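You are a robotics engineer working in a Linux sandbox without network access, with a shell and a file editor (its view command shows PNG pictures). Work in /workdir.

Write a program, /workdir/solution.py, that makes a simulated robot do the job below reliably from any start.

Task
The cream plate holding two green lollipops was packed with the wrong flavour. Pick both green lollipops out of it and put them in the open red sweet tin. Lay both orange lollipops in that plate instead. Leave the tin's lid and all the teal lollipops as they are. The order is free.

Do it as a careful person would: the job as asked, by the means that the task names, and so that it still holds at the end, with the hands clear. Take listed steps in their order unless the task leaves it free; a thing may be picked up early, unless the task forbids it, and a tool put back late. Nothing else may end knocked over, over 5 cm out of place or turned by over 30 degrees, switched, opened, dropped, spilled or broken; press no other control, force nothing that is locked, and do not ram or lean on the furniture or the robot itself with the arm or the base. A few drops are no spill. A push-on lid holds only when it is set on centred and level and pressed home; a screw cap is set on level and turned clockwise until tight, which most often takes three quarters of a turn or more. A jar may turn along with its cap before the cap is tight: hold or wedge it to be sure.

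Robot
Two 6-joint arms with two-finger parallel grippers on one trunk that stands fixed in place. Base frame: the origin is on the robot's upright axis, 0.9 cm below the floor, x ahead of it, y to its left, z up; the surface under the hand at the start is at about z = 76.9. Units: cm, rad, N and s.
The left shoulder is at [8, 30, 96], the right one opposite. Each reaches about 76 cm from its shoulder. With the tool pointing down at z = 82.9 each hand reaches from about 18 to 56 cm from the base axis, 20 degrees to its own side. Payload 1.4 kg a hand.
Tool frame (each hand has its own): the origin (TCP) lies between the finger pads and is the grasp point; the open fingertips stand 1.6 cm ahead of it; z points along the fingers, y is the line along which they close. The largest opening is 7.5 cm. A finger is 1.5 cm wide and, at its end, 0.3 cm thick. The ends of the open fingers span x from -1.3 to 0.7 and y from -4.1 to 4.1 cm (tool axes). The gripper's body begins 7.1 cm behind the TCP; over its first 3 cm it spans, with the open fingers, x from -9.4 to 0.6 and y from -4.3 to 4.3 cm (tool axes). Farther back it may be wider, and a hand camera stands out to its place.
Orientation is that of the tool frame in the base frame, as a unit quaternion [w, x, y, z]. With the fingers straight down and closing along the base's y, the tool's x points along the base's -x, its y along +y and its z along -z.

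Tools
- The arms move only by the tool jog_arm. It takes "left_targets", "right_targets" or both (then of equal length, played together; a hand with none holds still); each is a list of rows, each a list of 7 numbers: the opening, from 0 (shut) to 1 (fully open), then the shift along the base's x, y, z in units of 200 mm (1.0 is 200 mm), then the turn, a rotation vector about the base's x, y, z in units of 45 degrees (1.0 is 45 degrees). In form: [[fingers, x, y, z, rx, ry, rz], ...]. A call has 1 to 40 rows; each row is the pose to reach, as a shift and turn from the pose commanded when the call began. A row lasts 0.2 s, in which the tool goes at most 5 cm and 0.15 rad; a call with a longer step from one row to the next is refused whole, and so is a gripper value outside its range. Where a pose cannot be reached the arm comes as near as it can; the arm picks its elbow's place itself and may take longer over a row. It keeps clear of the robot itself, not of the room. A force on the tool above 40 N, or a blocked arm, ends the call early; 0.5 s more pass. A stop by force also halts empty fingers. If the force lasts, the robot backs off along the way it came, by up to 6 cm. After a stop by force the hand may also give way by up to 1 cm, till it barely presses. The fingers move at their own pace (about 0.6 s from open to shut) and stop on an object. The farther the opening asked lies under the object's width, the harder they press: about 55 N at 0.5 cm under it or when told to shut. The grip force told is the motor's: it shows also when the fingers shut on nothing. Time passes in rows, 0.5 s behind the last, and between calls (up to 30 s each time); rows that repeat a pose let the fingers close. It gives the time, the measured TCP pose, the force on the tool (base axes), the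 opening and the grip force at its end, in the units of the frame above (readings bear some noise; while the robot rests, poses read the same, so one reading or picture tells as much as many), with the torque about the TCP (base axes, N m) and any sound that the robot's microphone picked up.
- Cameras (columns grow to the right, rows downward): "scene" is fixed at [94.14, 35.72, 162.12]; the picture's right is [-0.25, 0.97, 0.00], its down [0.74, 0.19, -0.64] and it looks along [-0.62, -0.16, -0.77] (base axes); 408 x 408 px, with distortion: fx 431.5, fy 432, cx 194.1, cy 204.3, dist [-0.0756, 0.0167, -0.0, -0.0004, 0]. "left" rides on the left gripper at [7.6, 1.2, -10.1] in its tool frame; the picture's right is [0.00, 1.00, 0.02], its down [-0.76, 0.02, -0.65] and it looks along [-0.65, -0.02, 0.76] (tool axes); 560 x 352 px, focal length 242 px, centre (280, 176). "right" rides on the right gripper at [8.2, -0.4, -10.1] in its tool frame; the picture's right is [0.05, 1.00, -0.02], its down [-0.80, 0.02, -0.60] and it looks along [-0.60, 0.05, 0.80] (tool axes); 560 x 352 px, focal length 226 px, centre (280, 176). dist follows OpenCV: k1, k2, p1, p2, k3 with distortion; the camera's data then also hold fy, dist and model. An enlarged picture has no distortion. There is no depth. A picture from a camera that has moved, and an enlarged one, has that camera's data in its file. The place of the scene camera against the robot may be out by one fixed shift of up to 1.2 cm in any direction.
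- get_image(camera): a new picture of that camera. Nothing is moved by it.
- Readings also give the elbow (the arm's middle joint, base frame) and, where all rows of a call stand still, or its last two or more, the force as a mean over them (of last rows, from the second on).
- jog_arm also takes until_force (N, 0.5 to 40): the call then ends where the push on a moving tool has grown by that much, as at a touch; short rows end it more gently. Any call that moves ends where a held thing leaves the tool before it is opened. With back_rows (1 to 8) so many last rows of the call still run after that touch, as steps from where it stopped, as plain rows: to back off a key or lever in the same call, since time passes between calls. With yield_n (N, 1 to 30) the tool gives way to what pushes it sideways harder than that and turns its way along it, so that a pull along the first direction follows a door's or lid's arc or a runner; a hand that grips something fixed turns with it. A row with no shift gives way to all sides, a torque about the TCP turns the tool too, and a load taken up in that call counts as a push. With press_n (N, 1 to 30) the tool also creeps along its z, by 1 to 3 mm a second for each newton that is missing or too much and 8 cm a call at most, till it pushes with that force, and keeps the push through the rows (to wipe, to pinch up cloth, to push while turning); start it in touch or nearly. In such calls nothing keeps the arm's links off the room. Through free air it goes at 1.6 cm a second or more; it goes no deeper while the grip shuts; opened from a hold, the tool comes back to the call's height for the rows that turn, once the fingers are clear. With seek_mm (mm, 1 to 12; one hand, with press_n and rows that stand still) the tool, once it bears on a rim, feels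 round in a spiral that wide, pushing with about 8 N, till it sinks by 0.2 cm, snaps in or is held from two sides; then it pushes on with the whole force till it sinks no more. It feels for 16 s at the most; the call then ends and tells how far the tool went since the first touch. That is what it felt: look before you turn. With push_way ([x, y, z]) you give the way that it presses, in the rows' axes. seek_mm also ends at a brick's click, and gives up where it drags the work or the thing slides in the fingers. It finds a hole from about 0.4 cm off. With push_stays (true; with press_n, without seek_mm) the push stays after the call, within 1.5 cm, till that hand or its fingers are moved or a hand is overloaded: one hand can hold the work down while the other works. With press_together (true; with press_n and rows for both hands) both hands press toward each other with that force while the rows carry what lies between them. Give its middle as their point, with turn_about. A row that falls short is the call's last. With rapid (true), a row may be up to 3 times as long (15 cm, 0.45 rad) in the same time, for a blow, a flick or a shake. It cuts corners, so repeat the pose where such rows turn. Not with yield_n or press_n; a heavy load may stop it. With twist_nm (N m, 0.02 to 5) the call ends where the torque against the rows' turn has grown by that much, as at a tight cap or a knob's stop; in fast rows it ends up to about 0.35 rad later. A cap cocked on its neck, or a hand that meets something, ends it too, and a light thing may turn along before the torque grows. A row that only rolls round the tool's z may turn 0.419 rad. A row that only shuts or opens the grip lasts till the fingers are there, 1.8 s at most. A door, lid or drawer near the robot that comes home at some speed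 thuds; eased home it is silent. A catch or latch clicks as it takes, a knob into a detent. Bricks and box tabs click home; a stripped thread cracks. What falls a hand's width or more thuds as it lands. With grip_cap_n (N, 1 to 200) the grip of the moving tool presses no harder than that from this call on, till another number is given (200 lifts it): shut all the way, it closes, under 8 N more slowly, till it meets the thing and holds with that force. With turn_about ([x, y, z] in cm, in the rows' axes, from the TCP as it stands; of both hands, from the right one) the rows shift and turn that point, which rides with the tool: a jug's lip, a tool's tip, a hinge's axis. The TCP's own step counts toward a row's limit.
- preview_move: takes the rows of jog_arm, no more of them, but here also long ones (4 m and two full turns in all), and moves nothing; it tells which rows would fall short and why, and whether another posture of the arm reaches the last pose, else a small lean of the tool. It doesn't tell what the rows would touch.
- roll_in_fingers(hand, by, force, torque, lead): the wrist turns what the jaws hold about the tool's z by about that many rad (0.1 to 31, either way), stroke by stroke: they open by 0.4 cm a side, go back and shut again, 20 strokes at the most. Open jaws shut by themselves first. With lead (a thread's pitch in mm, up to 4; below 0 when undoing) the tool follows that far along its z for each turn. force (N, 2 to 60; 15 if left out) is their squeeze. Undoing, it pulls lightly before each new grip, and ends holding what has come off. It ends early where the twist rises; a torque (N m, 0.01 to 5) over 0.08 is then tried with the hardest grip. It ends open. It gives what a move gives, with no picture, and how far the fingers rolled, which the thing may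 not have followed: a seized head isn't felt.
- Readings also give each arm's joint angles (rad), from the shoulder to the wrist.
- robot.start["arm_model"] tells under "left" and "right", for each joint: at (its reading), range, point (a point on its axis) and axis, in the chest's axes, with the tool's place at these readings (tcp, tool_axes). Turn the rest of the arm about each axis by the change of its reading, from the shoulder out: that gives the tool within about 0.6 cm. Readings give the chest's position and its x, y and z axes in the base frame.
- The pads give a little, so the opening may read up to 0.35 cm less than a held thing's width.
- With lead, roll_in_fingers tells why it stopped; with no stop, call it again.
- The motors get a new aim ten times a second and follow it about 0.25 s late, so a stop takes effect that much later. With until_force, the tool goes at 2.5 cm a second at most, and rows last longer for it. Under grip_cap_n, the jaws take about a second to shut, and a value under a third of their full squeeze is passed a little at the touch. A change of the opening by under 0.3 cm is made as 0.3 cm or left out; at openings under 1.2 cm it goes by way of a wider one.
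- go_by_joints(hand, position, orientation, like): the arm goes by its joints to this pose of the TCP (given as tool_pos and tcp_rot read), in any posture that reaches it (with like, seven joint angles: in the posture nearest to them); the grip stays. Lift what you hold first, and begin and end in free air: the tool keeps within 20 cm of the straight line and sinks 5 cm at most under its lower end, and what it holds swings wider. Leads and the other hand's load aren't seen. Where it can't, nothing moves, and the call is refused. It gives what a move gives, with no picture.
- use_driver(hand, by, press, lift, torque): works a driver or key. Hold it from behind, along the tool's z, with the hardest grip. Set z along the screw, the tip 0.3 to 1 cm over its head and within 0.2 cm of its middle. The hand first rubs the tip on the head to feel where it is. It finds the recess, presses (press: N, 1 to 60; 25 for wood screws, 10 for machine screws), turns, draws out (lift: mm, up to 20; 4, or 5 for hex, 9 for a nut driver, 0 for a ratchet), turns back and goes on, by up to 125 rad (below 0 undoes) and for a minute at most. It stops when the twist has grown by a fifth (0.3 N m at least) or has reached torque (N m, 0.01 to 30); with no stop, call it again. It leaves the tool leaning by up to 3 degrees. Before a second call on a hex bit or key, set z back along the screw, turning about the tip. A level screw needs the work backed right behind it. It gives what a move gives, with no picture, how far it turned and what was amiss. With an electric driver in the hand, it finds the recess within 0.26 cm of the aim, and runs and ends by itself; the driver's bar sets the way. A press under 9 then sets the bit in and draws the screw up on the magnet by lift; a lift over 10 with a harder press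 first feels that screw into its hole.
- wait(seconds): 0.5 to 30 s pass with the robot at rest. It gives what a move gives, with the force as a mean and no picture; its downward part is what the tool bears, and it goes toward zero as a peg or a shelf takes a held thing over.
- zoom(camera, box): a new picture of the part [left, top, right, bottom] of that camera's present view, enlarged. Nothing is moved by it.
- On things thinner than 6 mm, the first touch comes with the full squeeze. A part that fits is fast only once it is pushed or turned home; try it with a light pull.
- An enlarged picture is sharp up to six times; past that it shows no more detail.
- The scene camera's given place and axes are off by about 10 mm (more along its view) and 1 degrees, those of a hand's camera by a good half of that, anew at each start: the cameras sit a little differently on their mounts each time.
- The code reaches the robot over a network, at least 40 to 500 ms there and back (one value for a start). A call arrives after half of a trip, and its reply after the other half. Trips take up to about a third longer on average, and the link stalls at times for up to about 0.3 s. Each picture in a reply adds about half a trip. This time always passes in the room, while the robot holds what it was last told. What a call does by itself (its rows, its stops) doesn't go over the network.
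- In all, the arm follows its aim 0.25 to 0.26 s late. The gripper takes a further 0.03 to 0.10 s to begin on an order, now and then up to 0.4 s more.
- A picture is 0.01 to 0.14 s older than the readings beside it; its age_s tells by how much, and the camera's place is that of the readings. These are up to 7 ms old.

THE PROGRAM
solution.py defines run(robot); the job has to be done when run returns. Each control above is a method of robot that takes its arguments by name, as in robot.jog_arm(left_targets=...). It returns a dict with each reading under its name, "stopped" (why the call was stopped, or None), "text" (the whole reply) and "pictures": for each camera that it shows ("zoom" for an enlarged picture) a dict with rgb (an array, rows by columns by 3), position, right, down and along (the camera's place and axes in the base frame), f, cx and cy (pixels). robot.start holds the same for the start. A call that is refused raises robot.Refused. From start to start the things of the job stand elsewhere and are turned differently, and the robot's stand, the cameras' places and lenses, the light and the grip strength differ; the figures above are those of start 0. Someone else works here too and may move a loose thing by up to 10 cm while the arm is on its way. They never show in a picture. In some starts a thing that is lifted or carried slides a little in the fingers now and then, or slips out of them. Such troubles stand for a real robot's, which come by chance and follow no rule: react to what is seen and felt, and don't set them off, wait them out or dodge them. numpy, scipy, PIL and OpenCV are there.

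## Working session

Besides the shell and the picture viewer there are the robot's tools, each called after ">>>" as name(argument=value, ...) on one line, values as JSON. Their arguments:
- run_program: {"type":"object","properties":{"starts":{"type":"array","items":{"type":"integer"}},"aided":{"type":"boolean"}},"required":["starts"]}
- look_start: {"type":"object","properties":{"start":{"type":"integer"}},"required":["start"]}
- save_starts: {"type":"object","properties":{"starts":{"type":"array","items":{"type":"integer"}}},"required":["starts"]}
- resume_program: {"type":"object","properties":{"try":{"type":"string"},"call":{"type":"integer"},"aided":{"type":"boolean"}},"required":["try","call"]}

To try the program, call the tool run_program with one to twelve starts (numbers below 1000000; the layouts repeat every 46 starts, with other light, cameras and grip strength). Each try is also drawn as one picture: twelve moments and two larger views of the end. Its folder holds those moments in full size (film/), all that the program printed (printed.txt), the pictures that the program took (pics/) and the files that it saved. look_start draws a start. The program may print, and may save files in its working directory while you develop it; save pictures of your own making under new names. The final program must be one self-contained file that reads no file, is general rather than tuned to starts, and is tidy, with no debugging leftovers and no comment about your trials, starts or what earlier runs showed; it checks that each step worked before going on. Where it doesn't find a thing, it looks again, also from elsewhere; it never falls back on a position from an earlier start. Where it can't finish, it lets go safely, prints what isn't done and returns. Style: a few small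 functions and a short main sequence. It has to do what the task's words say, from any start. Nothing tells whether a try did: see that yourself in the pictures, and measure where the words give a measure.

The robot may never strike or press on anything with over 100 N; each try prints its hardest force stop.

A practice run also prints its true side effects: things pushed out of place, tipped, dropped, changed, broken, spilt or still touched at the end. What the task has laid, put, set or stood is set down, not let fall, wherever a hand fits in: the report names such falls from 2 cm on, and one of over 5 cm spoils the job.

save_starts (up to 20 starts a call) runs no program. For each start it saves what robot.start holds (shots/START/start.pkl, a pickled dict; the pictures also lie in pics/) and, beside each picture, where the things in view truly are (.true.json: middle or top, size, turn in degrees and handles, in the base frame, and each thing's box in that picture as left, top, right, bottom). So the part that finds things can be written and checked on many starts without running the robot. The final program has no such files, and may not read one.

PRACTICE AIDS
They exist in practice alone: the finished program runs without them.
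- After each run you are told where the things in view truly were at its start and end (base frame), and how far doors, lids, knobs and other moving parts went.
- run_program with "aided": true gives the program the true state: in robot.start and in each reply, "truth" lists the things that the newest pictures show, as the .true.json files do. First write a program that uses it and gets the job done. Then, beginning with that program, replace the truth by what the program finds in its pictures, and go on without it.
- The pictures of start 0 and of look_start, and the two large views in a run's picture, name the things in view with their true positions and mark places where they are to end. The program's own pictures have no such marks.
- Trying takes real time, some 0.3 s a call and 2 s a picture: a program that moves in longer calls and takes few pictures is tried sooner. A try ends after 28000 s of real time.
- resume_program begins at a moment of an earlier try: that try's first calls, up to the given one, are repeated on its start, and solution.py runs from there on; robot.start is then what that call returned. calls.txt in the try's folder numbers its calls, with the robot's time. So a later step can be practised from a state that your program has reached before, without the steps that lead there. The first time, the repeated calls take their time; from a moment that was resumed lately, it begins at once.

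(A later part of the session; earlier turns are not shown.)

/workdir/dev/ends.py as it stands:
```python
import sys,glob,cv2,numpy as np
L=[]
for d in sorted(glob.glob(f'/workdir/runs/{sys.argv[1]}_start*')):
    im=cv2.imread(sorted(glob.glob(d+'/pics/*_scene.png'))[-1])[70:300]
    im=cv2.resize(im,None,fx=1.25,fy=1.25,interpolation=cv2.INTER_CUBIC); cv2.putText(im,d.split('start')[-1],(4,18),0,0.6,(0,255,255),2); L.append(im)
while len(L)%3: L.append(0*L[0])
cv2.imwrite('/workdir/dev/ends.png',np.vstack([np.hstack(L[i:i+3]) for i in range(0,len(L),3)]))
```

>>> run_program(starts=[316,317,318,319,320,321,322,323,324,325,326,327])

```text
start 316: the program ran to its end; ended at 622 s after 470 calls; force stops 0; side effects: none; picture: runs/057_start316/film.png
truly, at the start (base frame, cm): lollipop middle [56.7, 12.7, 77.1], turned -13.0 degrees; tin top [50.2, 31.4, 76.5], turned -92.0 degrees; lollipop middle [55.6, 7.6, 77.1], turned -12.0 degrees; lollipop middle [58.9, -8.8, 76.5], turned -12.0 degrees; plate middle [54.7, 10.5, 77.8], turned -102.0 degrees; lollipop middle [58.6, -28.6, 76.5], turned -106.0 degrees; sweet tin middle [50.2, 31.4, 80.1], turned -92.0 degrees; lollipop middle [50.4, 32.7, 80.1], turned 138.0 degrees; lollipop middle [50.4, 29.9, 79.3], turned -137.0 degrees; lollipop middle [50.0, 32.1, 78.5], turned 158.0 degrees; lollipop middle [50.0, 30.5, 77.7], turned -157.0 degrees
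truly, at the end (base frame, cm): lollipop middle [49.4, 31.4, 80.8], turned 177.0 degrees; lollipop middle [49.9, 31.2, 81.6], turned 177.0 degrees; lollipop middle [53.1, 7.8, 77.0], turned -49.0 degrees; plate middle [54.8, 9.9, 77.8], turned -107.0 degrees; lollipop middle [57.2, 7.9, 77.2], turned -105.0 degrees; sweet tin middle [50.2, 31.4, 80.1], turned -92.0 degrees; lollipop middle [50.5, 32.8, 80.0], turned 138.0 degrees; lollipop middle [50.7, 29.9, 79.2], turned -137.0 degrees; lollipop middle [50.1, 32.1, 78.4], turned 158.0 degrees; lollipop gift pack middle [39.2, -67.2, 90.1], turned -14.0 degrees; lollipop middle [50.1, 30.5, 77.6], turned -157.0 degrees; lollipop middle [49.9, 31.4, 76.9], turned 178.0 degrees; lollipop gift pack middle [39.2, -66.9, 86.1], turned 171.0 degrees; lollipop gift pack middle [39.3, -66.4, 82.1], turned -19.0 degrees; lollipop gift pack middle [39.3, -66.4, 78.1], turned 171.0 degrees
Done.

start 317: the program ran to its end; ended at 568 s after 423 calls; force stops 0; side effects: none; picture: runs/057_start317/film.png
truly, at the start (base frame, cm): lollipop middle [62.7, 12.6, 76.1], turned -8.0 degrees; tin top [55.5, 31.1, 75.5], turned -84.0 degrees; lollipop middle [62.0, 7.4, 76.1], turned -7.0 degrees; lollipop middle [51.6, -8.9, 75.5], turned -139.0 degrees; plate middle [60.9, 10.2, 76.8], turned -97.0 degrees; lollipop middle [64.9, -8.5, 75.5], turned 60.0 degrees; sweet tin middle [55.5, 31.1, 79.1], turned -84.0 degrees; lollipop middle [55.5, 32.4, 79.1], turned 146.0 degrees; lollipop middle [55.9, 29.7, 78.3], turned -129.0 degrees; lollipop middle [55.2, 31.8, 77.5], turned 166.0 degrees; lollipop middle [55.4, 30.2, 76.7], turned -149.0 degrees
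truly, at the end (base frame, cm): lollipop middle [54.8, 30.9, 80.6], turned 179.0 degrees; lollipop middle [55.0, 31.2, 79.8], turned 179.0 degrees; lollipop middle [60.6, 8.7, 75.9], turned -131.0 degrees; plate middle [60.2, 10.5, 76.8], turned -97.0 degrees; lollipop middle [56.7, 12.6, 76.3], turned 64.0 degrees; sweet tin middle [55.5, 31.1, 79.1], turned -84.0 degrees; lollipop middle [55.5, 32.4, 79.0], turned 146.0 degrees; lollipop middle [55.9, 29.7, 78.2], turned -129.0 degrees; lollipop middle [55.2, 31.8, 77.4], turned 166.0 degrees; lollipop middle [55.4, 30.2, 76.7], turned -149.0 degrees; lollipop middle [55.1, 31.1, 75.9], turned -174.0 degrees; lollipop gift pack middle [53.2, -64.7, 89.1], turned 4.0 degrees; lollipop gift pack middle [53.2, -64.4, 85.1], turned -171.0 degrees
Done.

start 318: the program ran to its end; ended at 383 s after 305 calls; force stops 1, the hardest at 42 N; side effects: none; picture: runs/057_start318/film.png
truly, at the start (base frame, cm): lollipop middle [52.4, -5.2, 76.1], turned -70.0 degrees; tin top [43.9, 17.4, 75.4], turned -93.0 degrees; lollipop middle [47.5, -6.2, 76.0], turned -67.0 degrees; lollipop middle [32.5, -36.9, 75.4], turned -106.0 degrees; plate middle [49.4, -5.0, 76.7], turned -153.0 degrees; lollipop middle [54.4, -26.1, 75.4], turned 135.0 degrees; lollipop middle [44.1, 18.8, 79.0], turned 137.0 degrees; sweet tin middle [43.9, 17.4, 79.0], turned -93.0 degrees; lollipop middle [44.1, 16.0, 78.2], turned -138.0 degrees; lollipop middle [43.7, 18.2, 77.4], turned 157.0 degrees; lollipop middle [43.7, 16.6, 76.6], turned -158.0 degrees; lollipop middle [43.5, 17.5, 75.8], turned 177.0 degrees
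truly, at the end (base frame, cm): lollipop middle [42.7, 17.4, 79.8], turned 160.0 degrees; tin top [43.9, 17.4, 75.4], turned -93.0 degrees; lollipop middle [42.8, 17.8, 80.6], turned 160.0 degrees; lollipop middle [50.1, -8.6, 76.1], turned -2.0 degrees; plate middle [49.9, -5.0, 76.7], turned -151.0 degrees; lollipop middle [49.6, -2.6, 76.0], turned -180.0 degrees; lollipop gift pack middle [29.9, -65.0, 89.0], turned -62.0 degrees; lollipop gift pack middle [30.2, -64.8, 85.0], turned 123.0 degrees; lollipop gift pack middle [30.6, -64.6, 81.0], turned -67.0 degrees; sweet tin middle [43.9, 17.4, 79.0], turned -93.0 degrees; lollipop middle [44.3, 18.7, 79.0], turned 137.0 degrees; lollipop middle [44.2, 16.0, 78.2], turned -137.0 degrees; lollipop middle [43.8, 18.1, 77.4], turned 158.0 degrees; lollipop middle [43.7, 16.6, 76.6], turned -158.0 degrees; lollipop gift pack middle [30.6, -64.6, 77.0], turned 123.0 degrees; lollipop middle [43.5, 17.5, 75.8], turned 177.0 degrees
Done.

start 319: the program ran to its end; ended at 336 s after 217 calls; force stops 0; side effects: none; picture: runs/057_start319/film.png
truly, at the start (base frame, cm): lollipop middle [60.3, -6.6, 77.6], turned 161.0 degrees; tin top [66.4, 18.8, 77.0], turned -93.0 degrees; lollipop middle [61.9, -1.6, 77.6], turned 162.0 degrees; lollipop middle [55.8, -35.6, 77.0], turned -27.0 degrees; plate middle [62.5, -4.6, 78.3], turned 71.0 degrees; lollipop middle [72.3, -29.5, 77.0], turned -145.0 degrees; sweet tin middle [66.4, 18.8, 80.6], turned -93.0 degrees; lollipop middle [66.6, 20.1, 80.6], turned 137.0 degrees; lollipop middle [66.6, 17.3, 79.8], turned -138.0 degrees; lollipop middle [66.2, 19.5, 79.0], turned 157.0 degrees; lollipop middle [66.2, 17.9, 78.2], turned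 -158.0 degrees; lollipop middle [66.1, 18.8, 77.4], turned 177.0 degrees; lollipop gift pack middle [34.0, -74.6, 82.6], turned 13.0 degrees
truly, at the end (base frame, cm): lollipop middle [66.4, 18.6, 81.4], turned -171.0 degrees; tin top [66.4, 18.8, 77.0], turned -93.0 degrees; lollipop middle [65.4, 18.3, 82.2], turned -170.0 degrees; lollipop middle [59.7, -6.7, 77.8], turned -60.0 degrees; plate middle [62.0, -4.7, 78.3], turned 74.0 degrees; lollipop middle [62.3, -6.9, 77.4], turned -160.0 degrees; lollipop gift pack middle [34.3, -75.3, 90.6], turned 18.0 degrees; lollipop gift pack middle [34.2, -75.0, 86.6], turned -157.0 degrees; lollipop gift pack middle [34.0, -74.6, 82.6], turned 13.0 degrees
Done.

start 320: the program ran to its end; ended at 388 s after 306 calls; force stops 0; side effects: none; picture: runs/057_start320/film.png
truly, at the start (base frame, cm): lollipop middle [45.5, 26.2, 77.4], turned -8.0 degrees; tin top [42.4, 45.3, 76.7], turned -88.0 degrees; lollipop middle [44.7, 21.0, 77.4], turned -7.0 degrees; lollipop middle [37.8, -10.8, 76.7], turned -79.0 degrees; plate middle [43.6, 23.8, 78.0], turned -98.0 degrees; lollipop middle [57.7, -9.7, 76.7], turned -127.0 degrees; lollipop middle [42.4, 46.6, 80.3], turned 142.0 degrees; sweet tin middle [42.4, 45.3, 80.3], turned -88.0 degrees; lollipop middle [42.7, 43.9, 79.5], turned -133.0 degrees; lollipop middle [42.1, 46.0, 78.7], turned 162.0 degrees; lollipop middle [42.2, 44.4, 77.9], turned -153.0 degrees; lollipop middle [42.0, 45.3, 77.1], turned -178.0 degrees; lollipop gift pack middle [42.3, -66.1, 82.3], turned -8.0 degrees; lollipop gift pack middle [42.3, -66.8, 90.3], turned -3.0 degrees; lollipop gift pack middle [42.3, -66.5, 86.3], turned -178.0 degrees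; lollipop gift pack middle [42.3, -66.0, 78.3], turned -178.0 degrees
truly, at the end (base frame, cm): lollipop middle [42.3, 45.4, 81.9], turned -172.0 degrees; lollipop middle [42.0, 45.4, 81.1], turned -172.0 degrees; lollipop middle [43.3, 23.3, 77.2], turned -21.0 degrees; plate middle [43.8, 24.8, 78.0], turned -95.0 degrees; lollipop middle [46.2, 23.7, 77.6], turned -117.0 degrees; sweet tin middle [42.4, 45.3, 80.3], turned -88.0 degrees; lollipop middle [42.4, 46.6, 80.3], turned 142.0 degrees; lollipop middle [42.7, 43.9, 79.5], turned -133.0 degrees; lollipop middle [42.1, 46.0, 78.7], turned 162.0 degrees; lollipop middle [42.2, 44.4, 77.9], turned -153.0 degrees; lollipop middle [42.0, 45.3, 77.1], turned -178.0 degrees; lollipop gift pack middle [42.3, -66.8, 90.3], turned -3.0 degrees; lollipop gift pack middle [42.3, -66.5, 86.3], turned -178.0 degrees; lollipop gift pack middle [42.3, -66.1, 82.3], turned -8.0 degrees; lollipop gift pack middle [42.3, -66.0, 78.3], turned -178.0 degrees
Done.

start 321: the program ran to its end; ended at 530 s after 362 calls; force stops 0; side effects: none; picture: runs/057_start321/film.png
truly, at the start (base frame, cm): lollipop middle [61.5, -0.3, 77.9], turned -10.0 degrees; tin top [46.1, 25.8, 77.2], turned -91.0 degrees; lollipop middle [60.7, -5.5, 77.8], turned -9.0 degrees; lollipop middle [43.9, -20.9, 77.2], turned -86.0 degrees; plate middle [59.6, -2.7, 78.5], turned -99.0 degrees; lollipop middle [53.4, -22.4, 77.2], turned -99.0 degrees; lollipop middle [46.2, 27.1, 80.8], turned 139.0 degrees; sweet tin middle [46.1, 25.8, 80.8], turned -91.0 degrees; lollipop middle [46.3, 24.3, 80.0], turned -136.0 degrees; lollipop middle [45.9, 26.5, 79.2], turned 159.0 degrees; lollipop middle [45.9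, 24.9, 78.4], turned -156.0 degrees; lollipop middle [45.8, 25.8, 77.6], turned 179.0 degrees; lid middle [66.5, 31.1, 79.0], turned -84.0 degrees; lollipop gift pack middle [39.3, -63.0, 82.8], turned 16.0 degrees; lollipop gift pack middle [39.2, -62.9, 78.8], turned -154.0 degrees
truly, at the end (base frame, cm): lollipop middle [44.8, 26.3, 81.6], turned 169.0 degrees; tin top [46.1, 25.8, 77.2], turned -91.0 degrees; lollipop middle [45.6, 26.2, 82.4], turned 169.0 degrees; lollipop middle [54.1, -3.5, 78.1], turned -89.0 degrees; plate middle [58.5, -3.9, 78.5], turned -103.0 degrees; lollipop middle [58.2, -6.2, 77.8], turned -150.0 degrees; lollipop gift pack middle [39.6, -63.6, 90.8], turned 21.0 degrees; lollipop middle [45.9, 27.1, 80.8], turned 140.0 degrees; sweet tin middle [46.1, 25.8, 80.8], turned -91.0 degrees; lollipop middle [46.2, 24.3, 80.0], turned -135.0 degrees; lollipop gift pack middle [39.4, -63.4, 86.8], turned -154.0 degrees; lollipop middle [45.8, 26.5, 79.2], turned 160.0 degrees; lollipop middle [45.9, 24.9, 78.4], turned -155.0 degrees; lollipop gift pack middle [39.3, -63.0, 82.8], turned 16.0 degrees; lollipop middle [45.7, 25.8, 77.6], turned 180.0 degrees; lollipop gift pack middle [39.2, -62.9, 78.8], turned -154.0 degrees
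Done.

start 322: the program ran to its end; ended at 229 s after 207 calls; force stops 0; side effects: none; picture: runs/057_start322/film.png
truly, at the start (base frame, cm): lollipop middle [53.9, 19.6, 77.9], turned -86.0 degrees; tin top [39.5, 46.1, 77.3], turned -84.0 degrees; lollipop middle [48.6, 19.2, 77.9], turned -85.0 degrees; lollipop middle [43.2, -6.7, 77.3], turned -56.0 degrees; plate middle [51.1, 20.9, 78.6], turned -175.0 degrees; lollipop middle [51.5, -1.6, 77.3], turned 97.0 degrees; lollipop middle [39.5, 47.4, 80.9], turned 146.0 degrees; lollipop middle [39.9, 44.7, 80.1], turned -129.0 degrees; sweet tin middle [39.5, 46.1, 80.9], turned -84.0 degrees; lollipop middle [39.2, 46.8, 79.3], turned 166.0 degrees; lollipop middle [39.4, 45.2, 78.5], turned -149.0 degrees; lollipop middle [39.1, 46.1, 77.7], turned -174.0 degrees; lollipop gift pack middle [42.2, -57.6, 82.9], turned -20.0 degrees; lollipop gift pack middle [42.1, -58.4, 90.9], turned -15.0 degrees; lollipop gift pack middle [42.2, -58.1, 86.9], turned 170.0 degrees; lollipop gift pack middle [42.2, -57.6, 78.9], turned 170.0 degrees
truly, at the end (base frame, cm): lollipop middle [39.2, 46.1, 82.4], turned -169.0 degrees; lollipop middle [39.2, 46.0, 81.6], turned -169.0 degrees; lollipop middle [50.0, 18.0, 77.9], turned 2.0 degrees; plate middle [50.7, 20.7, 78.6], turned -177.0 degrees; lollipop middle [52.1, 22.3, 77.8], turned 136.0 degrees; lollipop middle [39.5, 47.4, 80.8], turned 146.0 degrees; sweet tin middle [39.5, 46.1, 80.9], turned -84.0 degrees; lollipop middle [39.9, 44.7, 80.0], turned -129.0 degrees; lollipop gift pack middle [42.1, -58.4, 90.9], turned -15.0 degrees; lollipop gift pack middle [42.2, -58.1, 86.9], turned 170.0 degrees; lollipop gift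 pack middle [42.2, -57.6, 82.9], turned -20.0 degrees; lollipop gift pack middle [42.2, -57.6, 78.9], turned 170.0 degrees
Done.

start 323: the program ran to its end; ended at 293 s after 215 calls; force stops 0; side effects: none; picture: runs/057_start323/film.png
truly, at the start (base frame, cm): lollipop middle [54.7, 9.9, 76.4], turned 82.0 degrees; tin top [53.3, 30.3, 75.8], turned -88.0 degrees; lollipop middle [59.8, 10.0, 76.4], turned 81.0 degrees; lollipop middle [46.1, -16.8, 75.8], turned -26.0 degrees; plate middle [57.0, 9.0, 77.1], turned -9.0 degrees; lollipop middle [66.5, -27.6, 75.8], turned -109.0 degrees; sweet tin middle [53.3, 30.3, 79.4], turned -88.0 degrees; lollipop middle [53.4, 31.6, 79.4], turned 142.0 degrees; lollipop middle [53.6, 28.9, 78.6], turned -133.0 degrees
truly, at the end (base frame, cm): lollipop middle [53.0, 30.6, 80.9], turned 172.0 degrees; tin top [53.3, 30.3, 75.8], turned -88.0 degrees; lollipop middle [52.9, 30.3, 80.1], turned 172.0 degrees; lollipop middle [61.5, 8.7, 76.4], turned -72.0 degrees; plate middle [58.3, 8.5, 77.1], turned -14.0 degrees; lollipop middle [55.8, 6.8, 76.3], turned -70.0 degrees; lollipop gift pack middle [40.3, -62.2, 89.4], turned -19.0 degrees; lollipop gift pack middle [40.3, -61.9, 85.4], turned 166.0 degrees; lollipop gift pack middle [40.4, -61.4, 81.4], turned -24.0 degrees; sweet tin middle [53.3, 30.3, 79.4], turned -88.0 degrees; lollipop middle [53.4, 31.6, 79.3], turned 142.0 degrees; lollipop gift pack middle [40.5, -61.4, 77.4], turned 166.0 degrees; lollipop middle [53.6, 28.9, 78.5], turned -133.0 degrees; lollipop middle [53.1, 31.0, 77.7], turned 162.0 degrees; lollipop middle [53.2, 29.4, 77.0], turned -153.0 degrees; lollipop middle [53.0, 30.3, 76.2], turned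 -178.0 degrees
Done.

start 324: the program ran to its end; ended at 344 s after 312 calls; force stops 0; side effects: none; picture: runs/057_start324/film.png
truly, at the start (base frame, cm): lollipop middle [44.8, -19.3, 76.1], turned -22.0 degrees; lollipop middle [42.9, -24.2, 76.1], turned -21.0 degrees; lollipop middle [35.5, -39.9, 75.5], turned 26.0 degrees; plate middle [42.4, -21.2, 76.8], turned -112.0 degrees; lollipop middle [47.5, -42.8, 75.5], turned -106.0 degrees; lollipop gift pack middle [35.3, -65.0, 89.1], turned -3.0 degrees; lollipop gift pack middle [35.3, -64.7, 85.1], turned -178.0 degrees; lollipop gift pack middle [35.2, -64.3, 81.1], turned -8.0 degrees; lollipop gift pack middle [35.2, -64.3, 77.1], turned -178.0 degrees; lollipop middle [44.1, 3.6, 79.1], turned 137.0 degrees; sweet tin middle [44.0, 2.3, 79.1], turned -93.0 degrees; lollipop middle [44.1, 0.8, 78.3], turned -138.0 degrees; lollipop middle [43.8, 3.0, 77.5], turned 157.0 degrees; lid middle [62.1, 11.3, 77.3], turned -85.0 degrees
truly, at the end (base frame, cm): lollipop middle [43.7, 2.5, 80.6], turned 162.0 degrees; lollipop middle [43.2, 2.1, 79.8], turned 161.0 degrees; lollipop middle [42.8, -23.8, 76.1], turned 2.0 degrees; plate middle [42.7, -21.0, 76.8], turned -110.0 degrees; lollipop middle [43.9, -19.4, 76.0], turned -21.0 degrees; lollipop gift pack middle [35.3, -65.0, 89.1], turned -3.0 degrees; lollipop gift pack middle [35.3, -64.7, 85.1], turned -178.0 degrees; lollipop gift pack middle [35.2, -64.3, 81.1], turned -8.0 degrees; lollipop gift pack middle [35.2, -64.3, 77.1], turned -178.0 degrees
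Done.

start 325: the program ran to its end; ended at 410 s after 305 calls; force stops 0; side effects: none; picture: runs/057_start325/film.png
truly, at the start (base frame, cm): lollipop middle [60.4, -1.4, 76.8], turned -12.0 degrees; tin top [60.9, 19.2, 76.2], turned -96.0 degrees; lollipop middle [59.3, -6.5, 76.8], turned -11.0 degrees; lollipop middle [44.7, -22.5, 76.2], turned 40.0 degrees; plate middle [58.4, -3.6, 77.5], turned -102.0 degrees; lollipop middle [59.5, -27.0, 76.2], turned 13.0 degrees; sweet tin middle [60.9, 19.2, 79.8], turned -96.0 degrees; lollipop middle [61.1, 20.5, 79.8], turned 134.0 degrees; lollipop middle [61.0, 17.8, 79.0], turned -141.0 degrees; lollipop middle [60.7, 20.0, 78.2], turned 154.0 degrees
truly, at the end (base frame, cm): lollipop middle [59.9, 19.6, 81.1], turned 150.0 degrees; tin top [60.9, 19.2, 76.2], turned -96.0 degrees; lollipop middle [61.4, 19.0, 80.6], turned 160.0 degrees; lollipop middle [56.8, -4.2, 76.8], turned 134.0 degrees; plate middle [59.6, -2.7, 77.5], turned -99.0 degrees; lollipop middle [61.1, -0.8, 76.7], turned 127.0 degrees; lollipop gift pack middle [31.9, -69.8, 89.8], turned 26.0 degrees; lollipop gift pack middle [31.7, -69.6, 85.8], turned -149.0 degrees; lollipop gift pack middle [31.5, -69.2, 81.8], turned 21.0 degrees; lollipop gift pack middle [31.5, -69.2, 77.8], turned -149.0 degrees
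Done.

start 326: the program ran to its end; ended at 270 s after 212 calls; force stops 0; side effects: none; picture: runs/057_start326/film.png
truly, at the start (base frame, cm): lollipop middle [41.7, 5.8, 76.3], turned 86.0 degrees; tin top [42.4, 27.7, 75.7], turned -83.0 degrees; lollipop middle [47.0, 5.5, 76.3], turned 87.0 degrees; lollipop middle [47.7, -29.7, 75.7], turned 6.0 degrees; plate middle [44.3, 4.2, 77.0], turned -3.0 degrees; lollipop middle [61.5, -16.3, 75.7], turned 44.0 degrees; lollipop middle [42.4, 29.1, 79.3], turned 147.0 degrees; sweet tin middle [42.4, 27.7, 79.3], turned -83.0 degrees; lollipop middle [42.8, 26.3, 78.5], turned -128.0 degrees; lollipop middle [42.1, 28.4, 77.7], turned 167.0 degrees; lollipop middle [42.4, 26.9, 76.9], turned -148.0 degrees; lid middle [56.7, 41.2, 77.5], turned -91.0 degrees
truly, at the end (base frame, cm): lollipop middle [41.1, 28.0, 80.9], turned 177.0 degrees; tin top [42.4, 27.7, 75.7], turned -83.0 degrees; lollipop middle [41.3, 27.9, 80.1], turned 178.0 degrees; lollipop middle [42.6, 2.1, 76.4], turned 131.0 degrees; plate middle [45.4, 4.2, 77.0], turned -9.0 degrees; lollipop middle [47.9, 4.8, 76.3], turned 104.0 degrees; lollipop middle [42.4, 29.0, 79.3], turned 147.0 degrees; lollipop gift pack middle [40.2, -59.5, 89.2], turned 13.0 degrees; sweet tin middle [42.4, 27.7, 79.3], turned -83.0 degrees; lollipop middle [42.8, 26.3, 78.5], turned -128.0 degrees; lollipop middle [42.1, 28.4, 77.7], turned 167.0 degrees; lollipop middle [42.4, 26.8, 76.9], turned -148.0 degrees; lollipop gift pack middle [40.6, -59.1, 85.2], turned -161.0 degrees; lollipop middle [42.1, 27.7, 76.1], turned -173.0 degrees; lollipop gift pack middle [40.7, -58.7, 81.3], turned 9.0 degrees; lollipop gift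 pack middle [40.9, -58.6, 77.3], turned -161.0 degrees
Done.

start 327: the program ran to its end; ended at 396 s after 324 calls; force stops 0; side effects: none; picture: runs/057_start327/film.png
truly, at the start (base frame, cm): lollipop middle [43.8, -11.7, 76.1], turned 16.0 degrees; tin top [42.3, 6.7, 75.4], turned -88.0 degrees; lollipop middle [45.2, -16.7, 76.1], turned 17.0 degrees; lollipop middle [40.0, -36.3, 75.4], turned 81.0 degrees; plate middle [43.1, -14.6, 76.7], turned -74.0 degrees; lollipop middle [62.9, -33.5, 75.4], turned -20.0 degrees; lollipop middle [42.4, 8.0, 79.0], turned 142.0 degrees; sweet tin middle [42.3, 6.7, 79.0], turned -88.0 degrees; lollipop middle [42.6, 5.2, 78.2], turned -133.0 degrees; lollipop middle [42.1, 7.4, 77.4], turned 162.0 degrees; lollipop middle [42.2, 5.8, 76.6], turned -153.0 degrees; lollipop gift pack middle [37.9, -66.2, 89.0], turned 10.0 degrees; lollipop gift pack middle [37.8, -65.9, 85.0], turned -165.0 degrees; lollipop gift pack middle [37.7, -65.4, 81.0], turned 5.0 degrees
truly, at the end (base frame, cm): lollipop middle [40.6, 4.3, 79.4], turned 163.0 degrees; lollipop middle [40.5, 4.7, 78.6], turned 158.0 degrees; lollipop middle [41.4, -16.9, 76.1], turned -15.0 degrees; plate middle [42.1, -14.2, 76.7], turned -73.0 degrees; lollipop middle [43.3, -13.1, 76.0], turned 137.0 degrees; lollipop gift pack middle [37.9, -66.2, 89.0], turned 10.0 degrees; lollipop gift pack middle [37.8, -65.9, 85.0], turned -165.0 degrees; lollipop gift pack middle [37.7, -65.4, 81.0], turned 5.0 degrees; lollipop gift pack middle [37.7, -65.4, 77.0], turned -165.0 degrees; lollipop middle [42.2, 7.6, 79.6], turned 142.0 degrees; sweet tin middle [42.3, 6.7, 79.0], turned -88.0 degrees; lollipop middle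 [42.5, 5.2, 78.0], turned -135.0 degrees
Done.
```

```bash
cd /workdir && cmp solution.py dev/final_057.py && echo same && python3 dev/ends.py 057; ls runs | tail -14; cat runs/057_start318/calls.txt | head -150
```

```text
same
056_start270
056_start274
057_start316
057_start317
057_start318
057_start319
057_start320
057_start321
057_start322
057_start323
057_start324
057_start325
057_start326
057_start327
1 4.0 s jog_arm
2 5.1 s jog_arm
3 8.0 s jog_arm
4 9.1 s jog_arm
5 12.6 s jog_arm
6 14.0 s jog_arm
7 14.2 s get_image
8 15.6 s jog_arm
9 15.8 s get_image
10 17.1 s jog_arm
11 17.3 s get_image
12 18.7 s jog_arm
13 18.9 s get_image
14 22.5 s jog_arm
15 23.6 s jog_arm
16 27.0 s jog_arm
17 28.9 s jog_arm
18 29.1 s get_image
19 30.5 s jog_arm
20 30.7 s get_image
21 32.1 s jog_arm
22 32.3 s get_image
23 33.7 s jog_arm
24 33.9 s get_image
25 37.5 s jog_arm
26 38.6 s jog_arm
27 38.8 s get_image
28 40.5 s zoom
29 42.0 s zoom
30 42.9 s zoom
31 43.9 s zoom
32 49.1 s jog_arm
33 50.2 s jog_arm
34 50.4 s get_image
35 54.0 s jog_arm
36 54.2 s get_image
37 58.1 s jog_arm
38 59.0 s jog_arm
39 59.9 s jog_arm
40 60.7 s jog_arm
41 61.6 s jog_arm
42 62.5 s jog_arm
43 63.4 s jog_arm
44 64.4 s jog_arm
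45 65.5 s jog_arm
46 66.3 s jog_arm
47 66.5 s get_image
48 67.7 s jog_arm
49 68.6 s jog_arm
50 69.7 s jog_arm
51 71.0 s jog_arm
52 73.1 s jog_arm
53 77.8 s jog_arm
54 78.8 s jog_arm
55 79.7 s jog_arm
56 81.0 s jog_arm
57 81.9 s jog_arm
58 82.8 s jog_arm
59 83.7 s jog_arm
60 84.6 s jog_arm
61 85.5 s jog_arm
62 86.3 s jog_arm
63 87.2 s jog_arm
64 88.2 s jog_arm
65 89.1 s jog_arm
66 90.0 s jog_arm
67 90.9 s jog_arm
68 91.8 s jog_arm
69 92.7 s jog_arm
70 94.0 s jog_arm
71 95.8 s jog_arm
72 96.9 s jog_arm
73 101.0 s jog_arm
74 102.5 s jog_arm
75 102.7 s get_image
76 104.3 s zoom
77 105.3 s zoom
78 106.2 s zoom
79 107.1 s zoom
80 112.3 s jog_arm
81 113.4 s jog_arm
82 113.6 s get_image
83 116.1 s jog_arm
84 116.3 s get_image
85 118.7 s jog_arm
86 119.5 s jog_arm
87 120.5 s jog_arm
88 121.3 s jog_arm
89 122.2 s jog_arm
90 123.1 s jog_arm
91 124.0 s jog_arm
92 124.9 s jog_arm
93 125.1 s get_image
94 126.8 s jog_arm
95 128.2 s jog_arm
96 129.3 s jog_arm
97 130.6 s jog_arm
98 132.3 s jog_arm
99 135.7 s jog_arm
100 135.8 s get_image
101 136.6 s get_image
102 138.4 s jog_arm
103 138.6 s get_image
104 140.1 s jog_arm
105 141.0 s jog_arm
106 141.8 s jog_arm
107 142.7 s jog_arm
108 143.6 s jog_arm
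109 144.5 s jog_arm
110 145.4 s jog_arm
111 146.2 s jog_arm
112 147.1 s jog_arm
113 148.0 s jog_arm
114 148.9 s jog_arm
115 149.8 s jog_arm
116 151.1 s jog_arm
117 152.6 s jog_arm
118 153.7 s jog_arm
119 156.0 s jog_arm
120 157.5 s jog_arm
121 157.6 s get_image
122 159.3 s zoom
123 160.2 s zoom
124 161.1 s zoom
125 166.3 s jog_arm
126 167.4 s jog_arm
127 167.5 s get_image
128 170.4 s jog_arm
129 172.3 s jog_arm
130 173.4 s jog_arm
131 173.6 s get_image
132 176.5 s jog_arm
133 176.7 s get_image
134 179.6 s jog_arm
135 180.5 s jog_arm
136 181.4 s jog_arm
137 182.2 s jog_arm
138 183.1 s jog_arm
139 184.0 s jog_arm
140 184.9 s jog_arm
141 185.1 s get_image
142 186.4 s jog_arm
143 187.5 s jog_arm
144 188.6 s jog_arm
145 189.9 s jog_arm
146 192.1 s jog_arm
147 196.8 s jog_arm
148 198.1 s jog_arm
149 199.1 s jog_arm
150 200.3 s jog_arm
```

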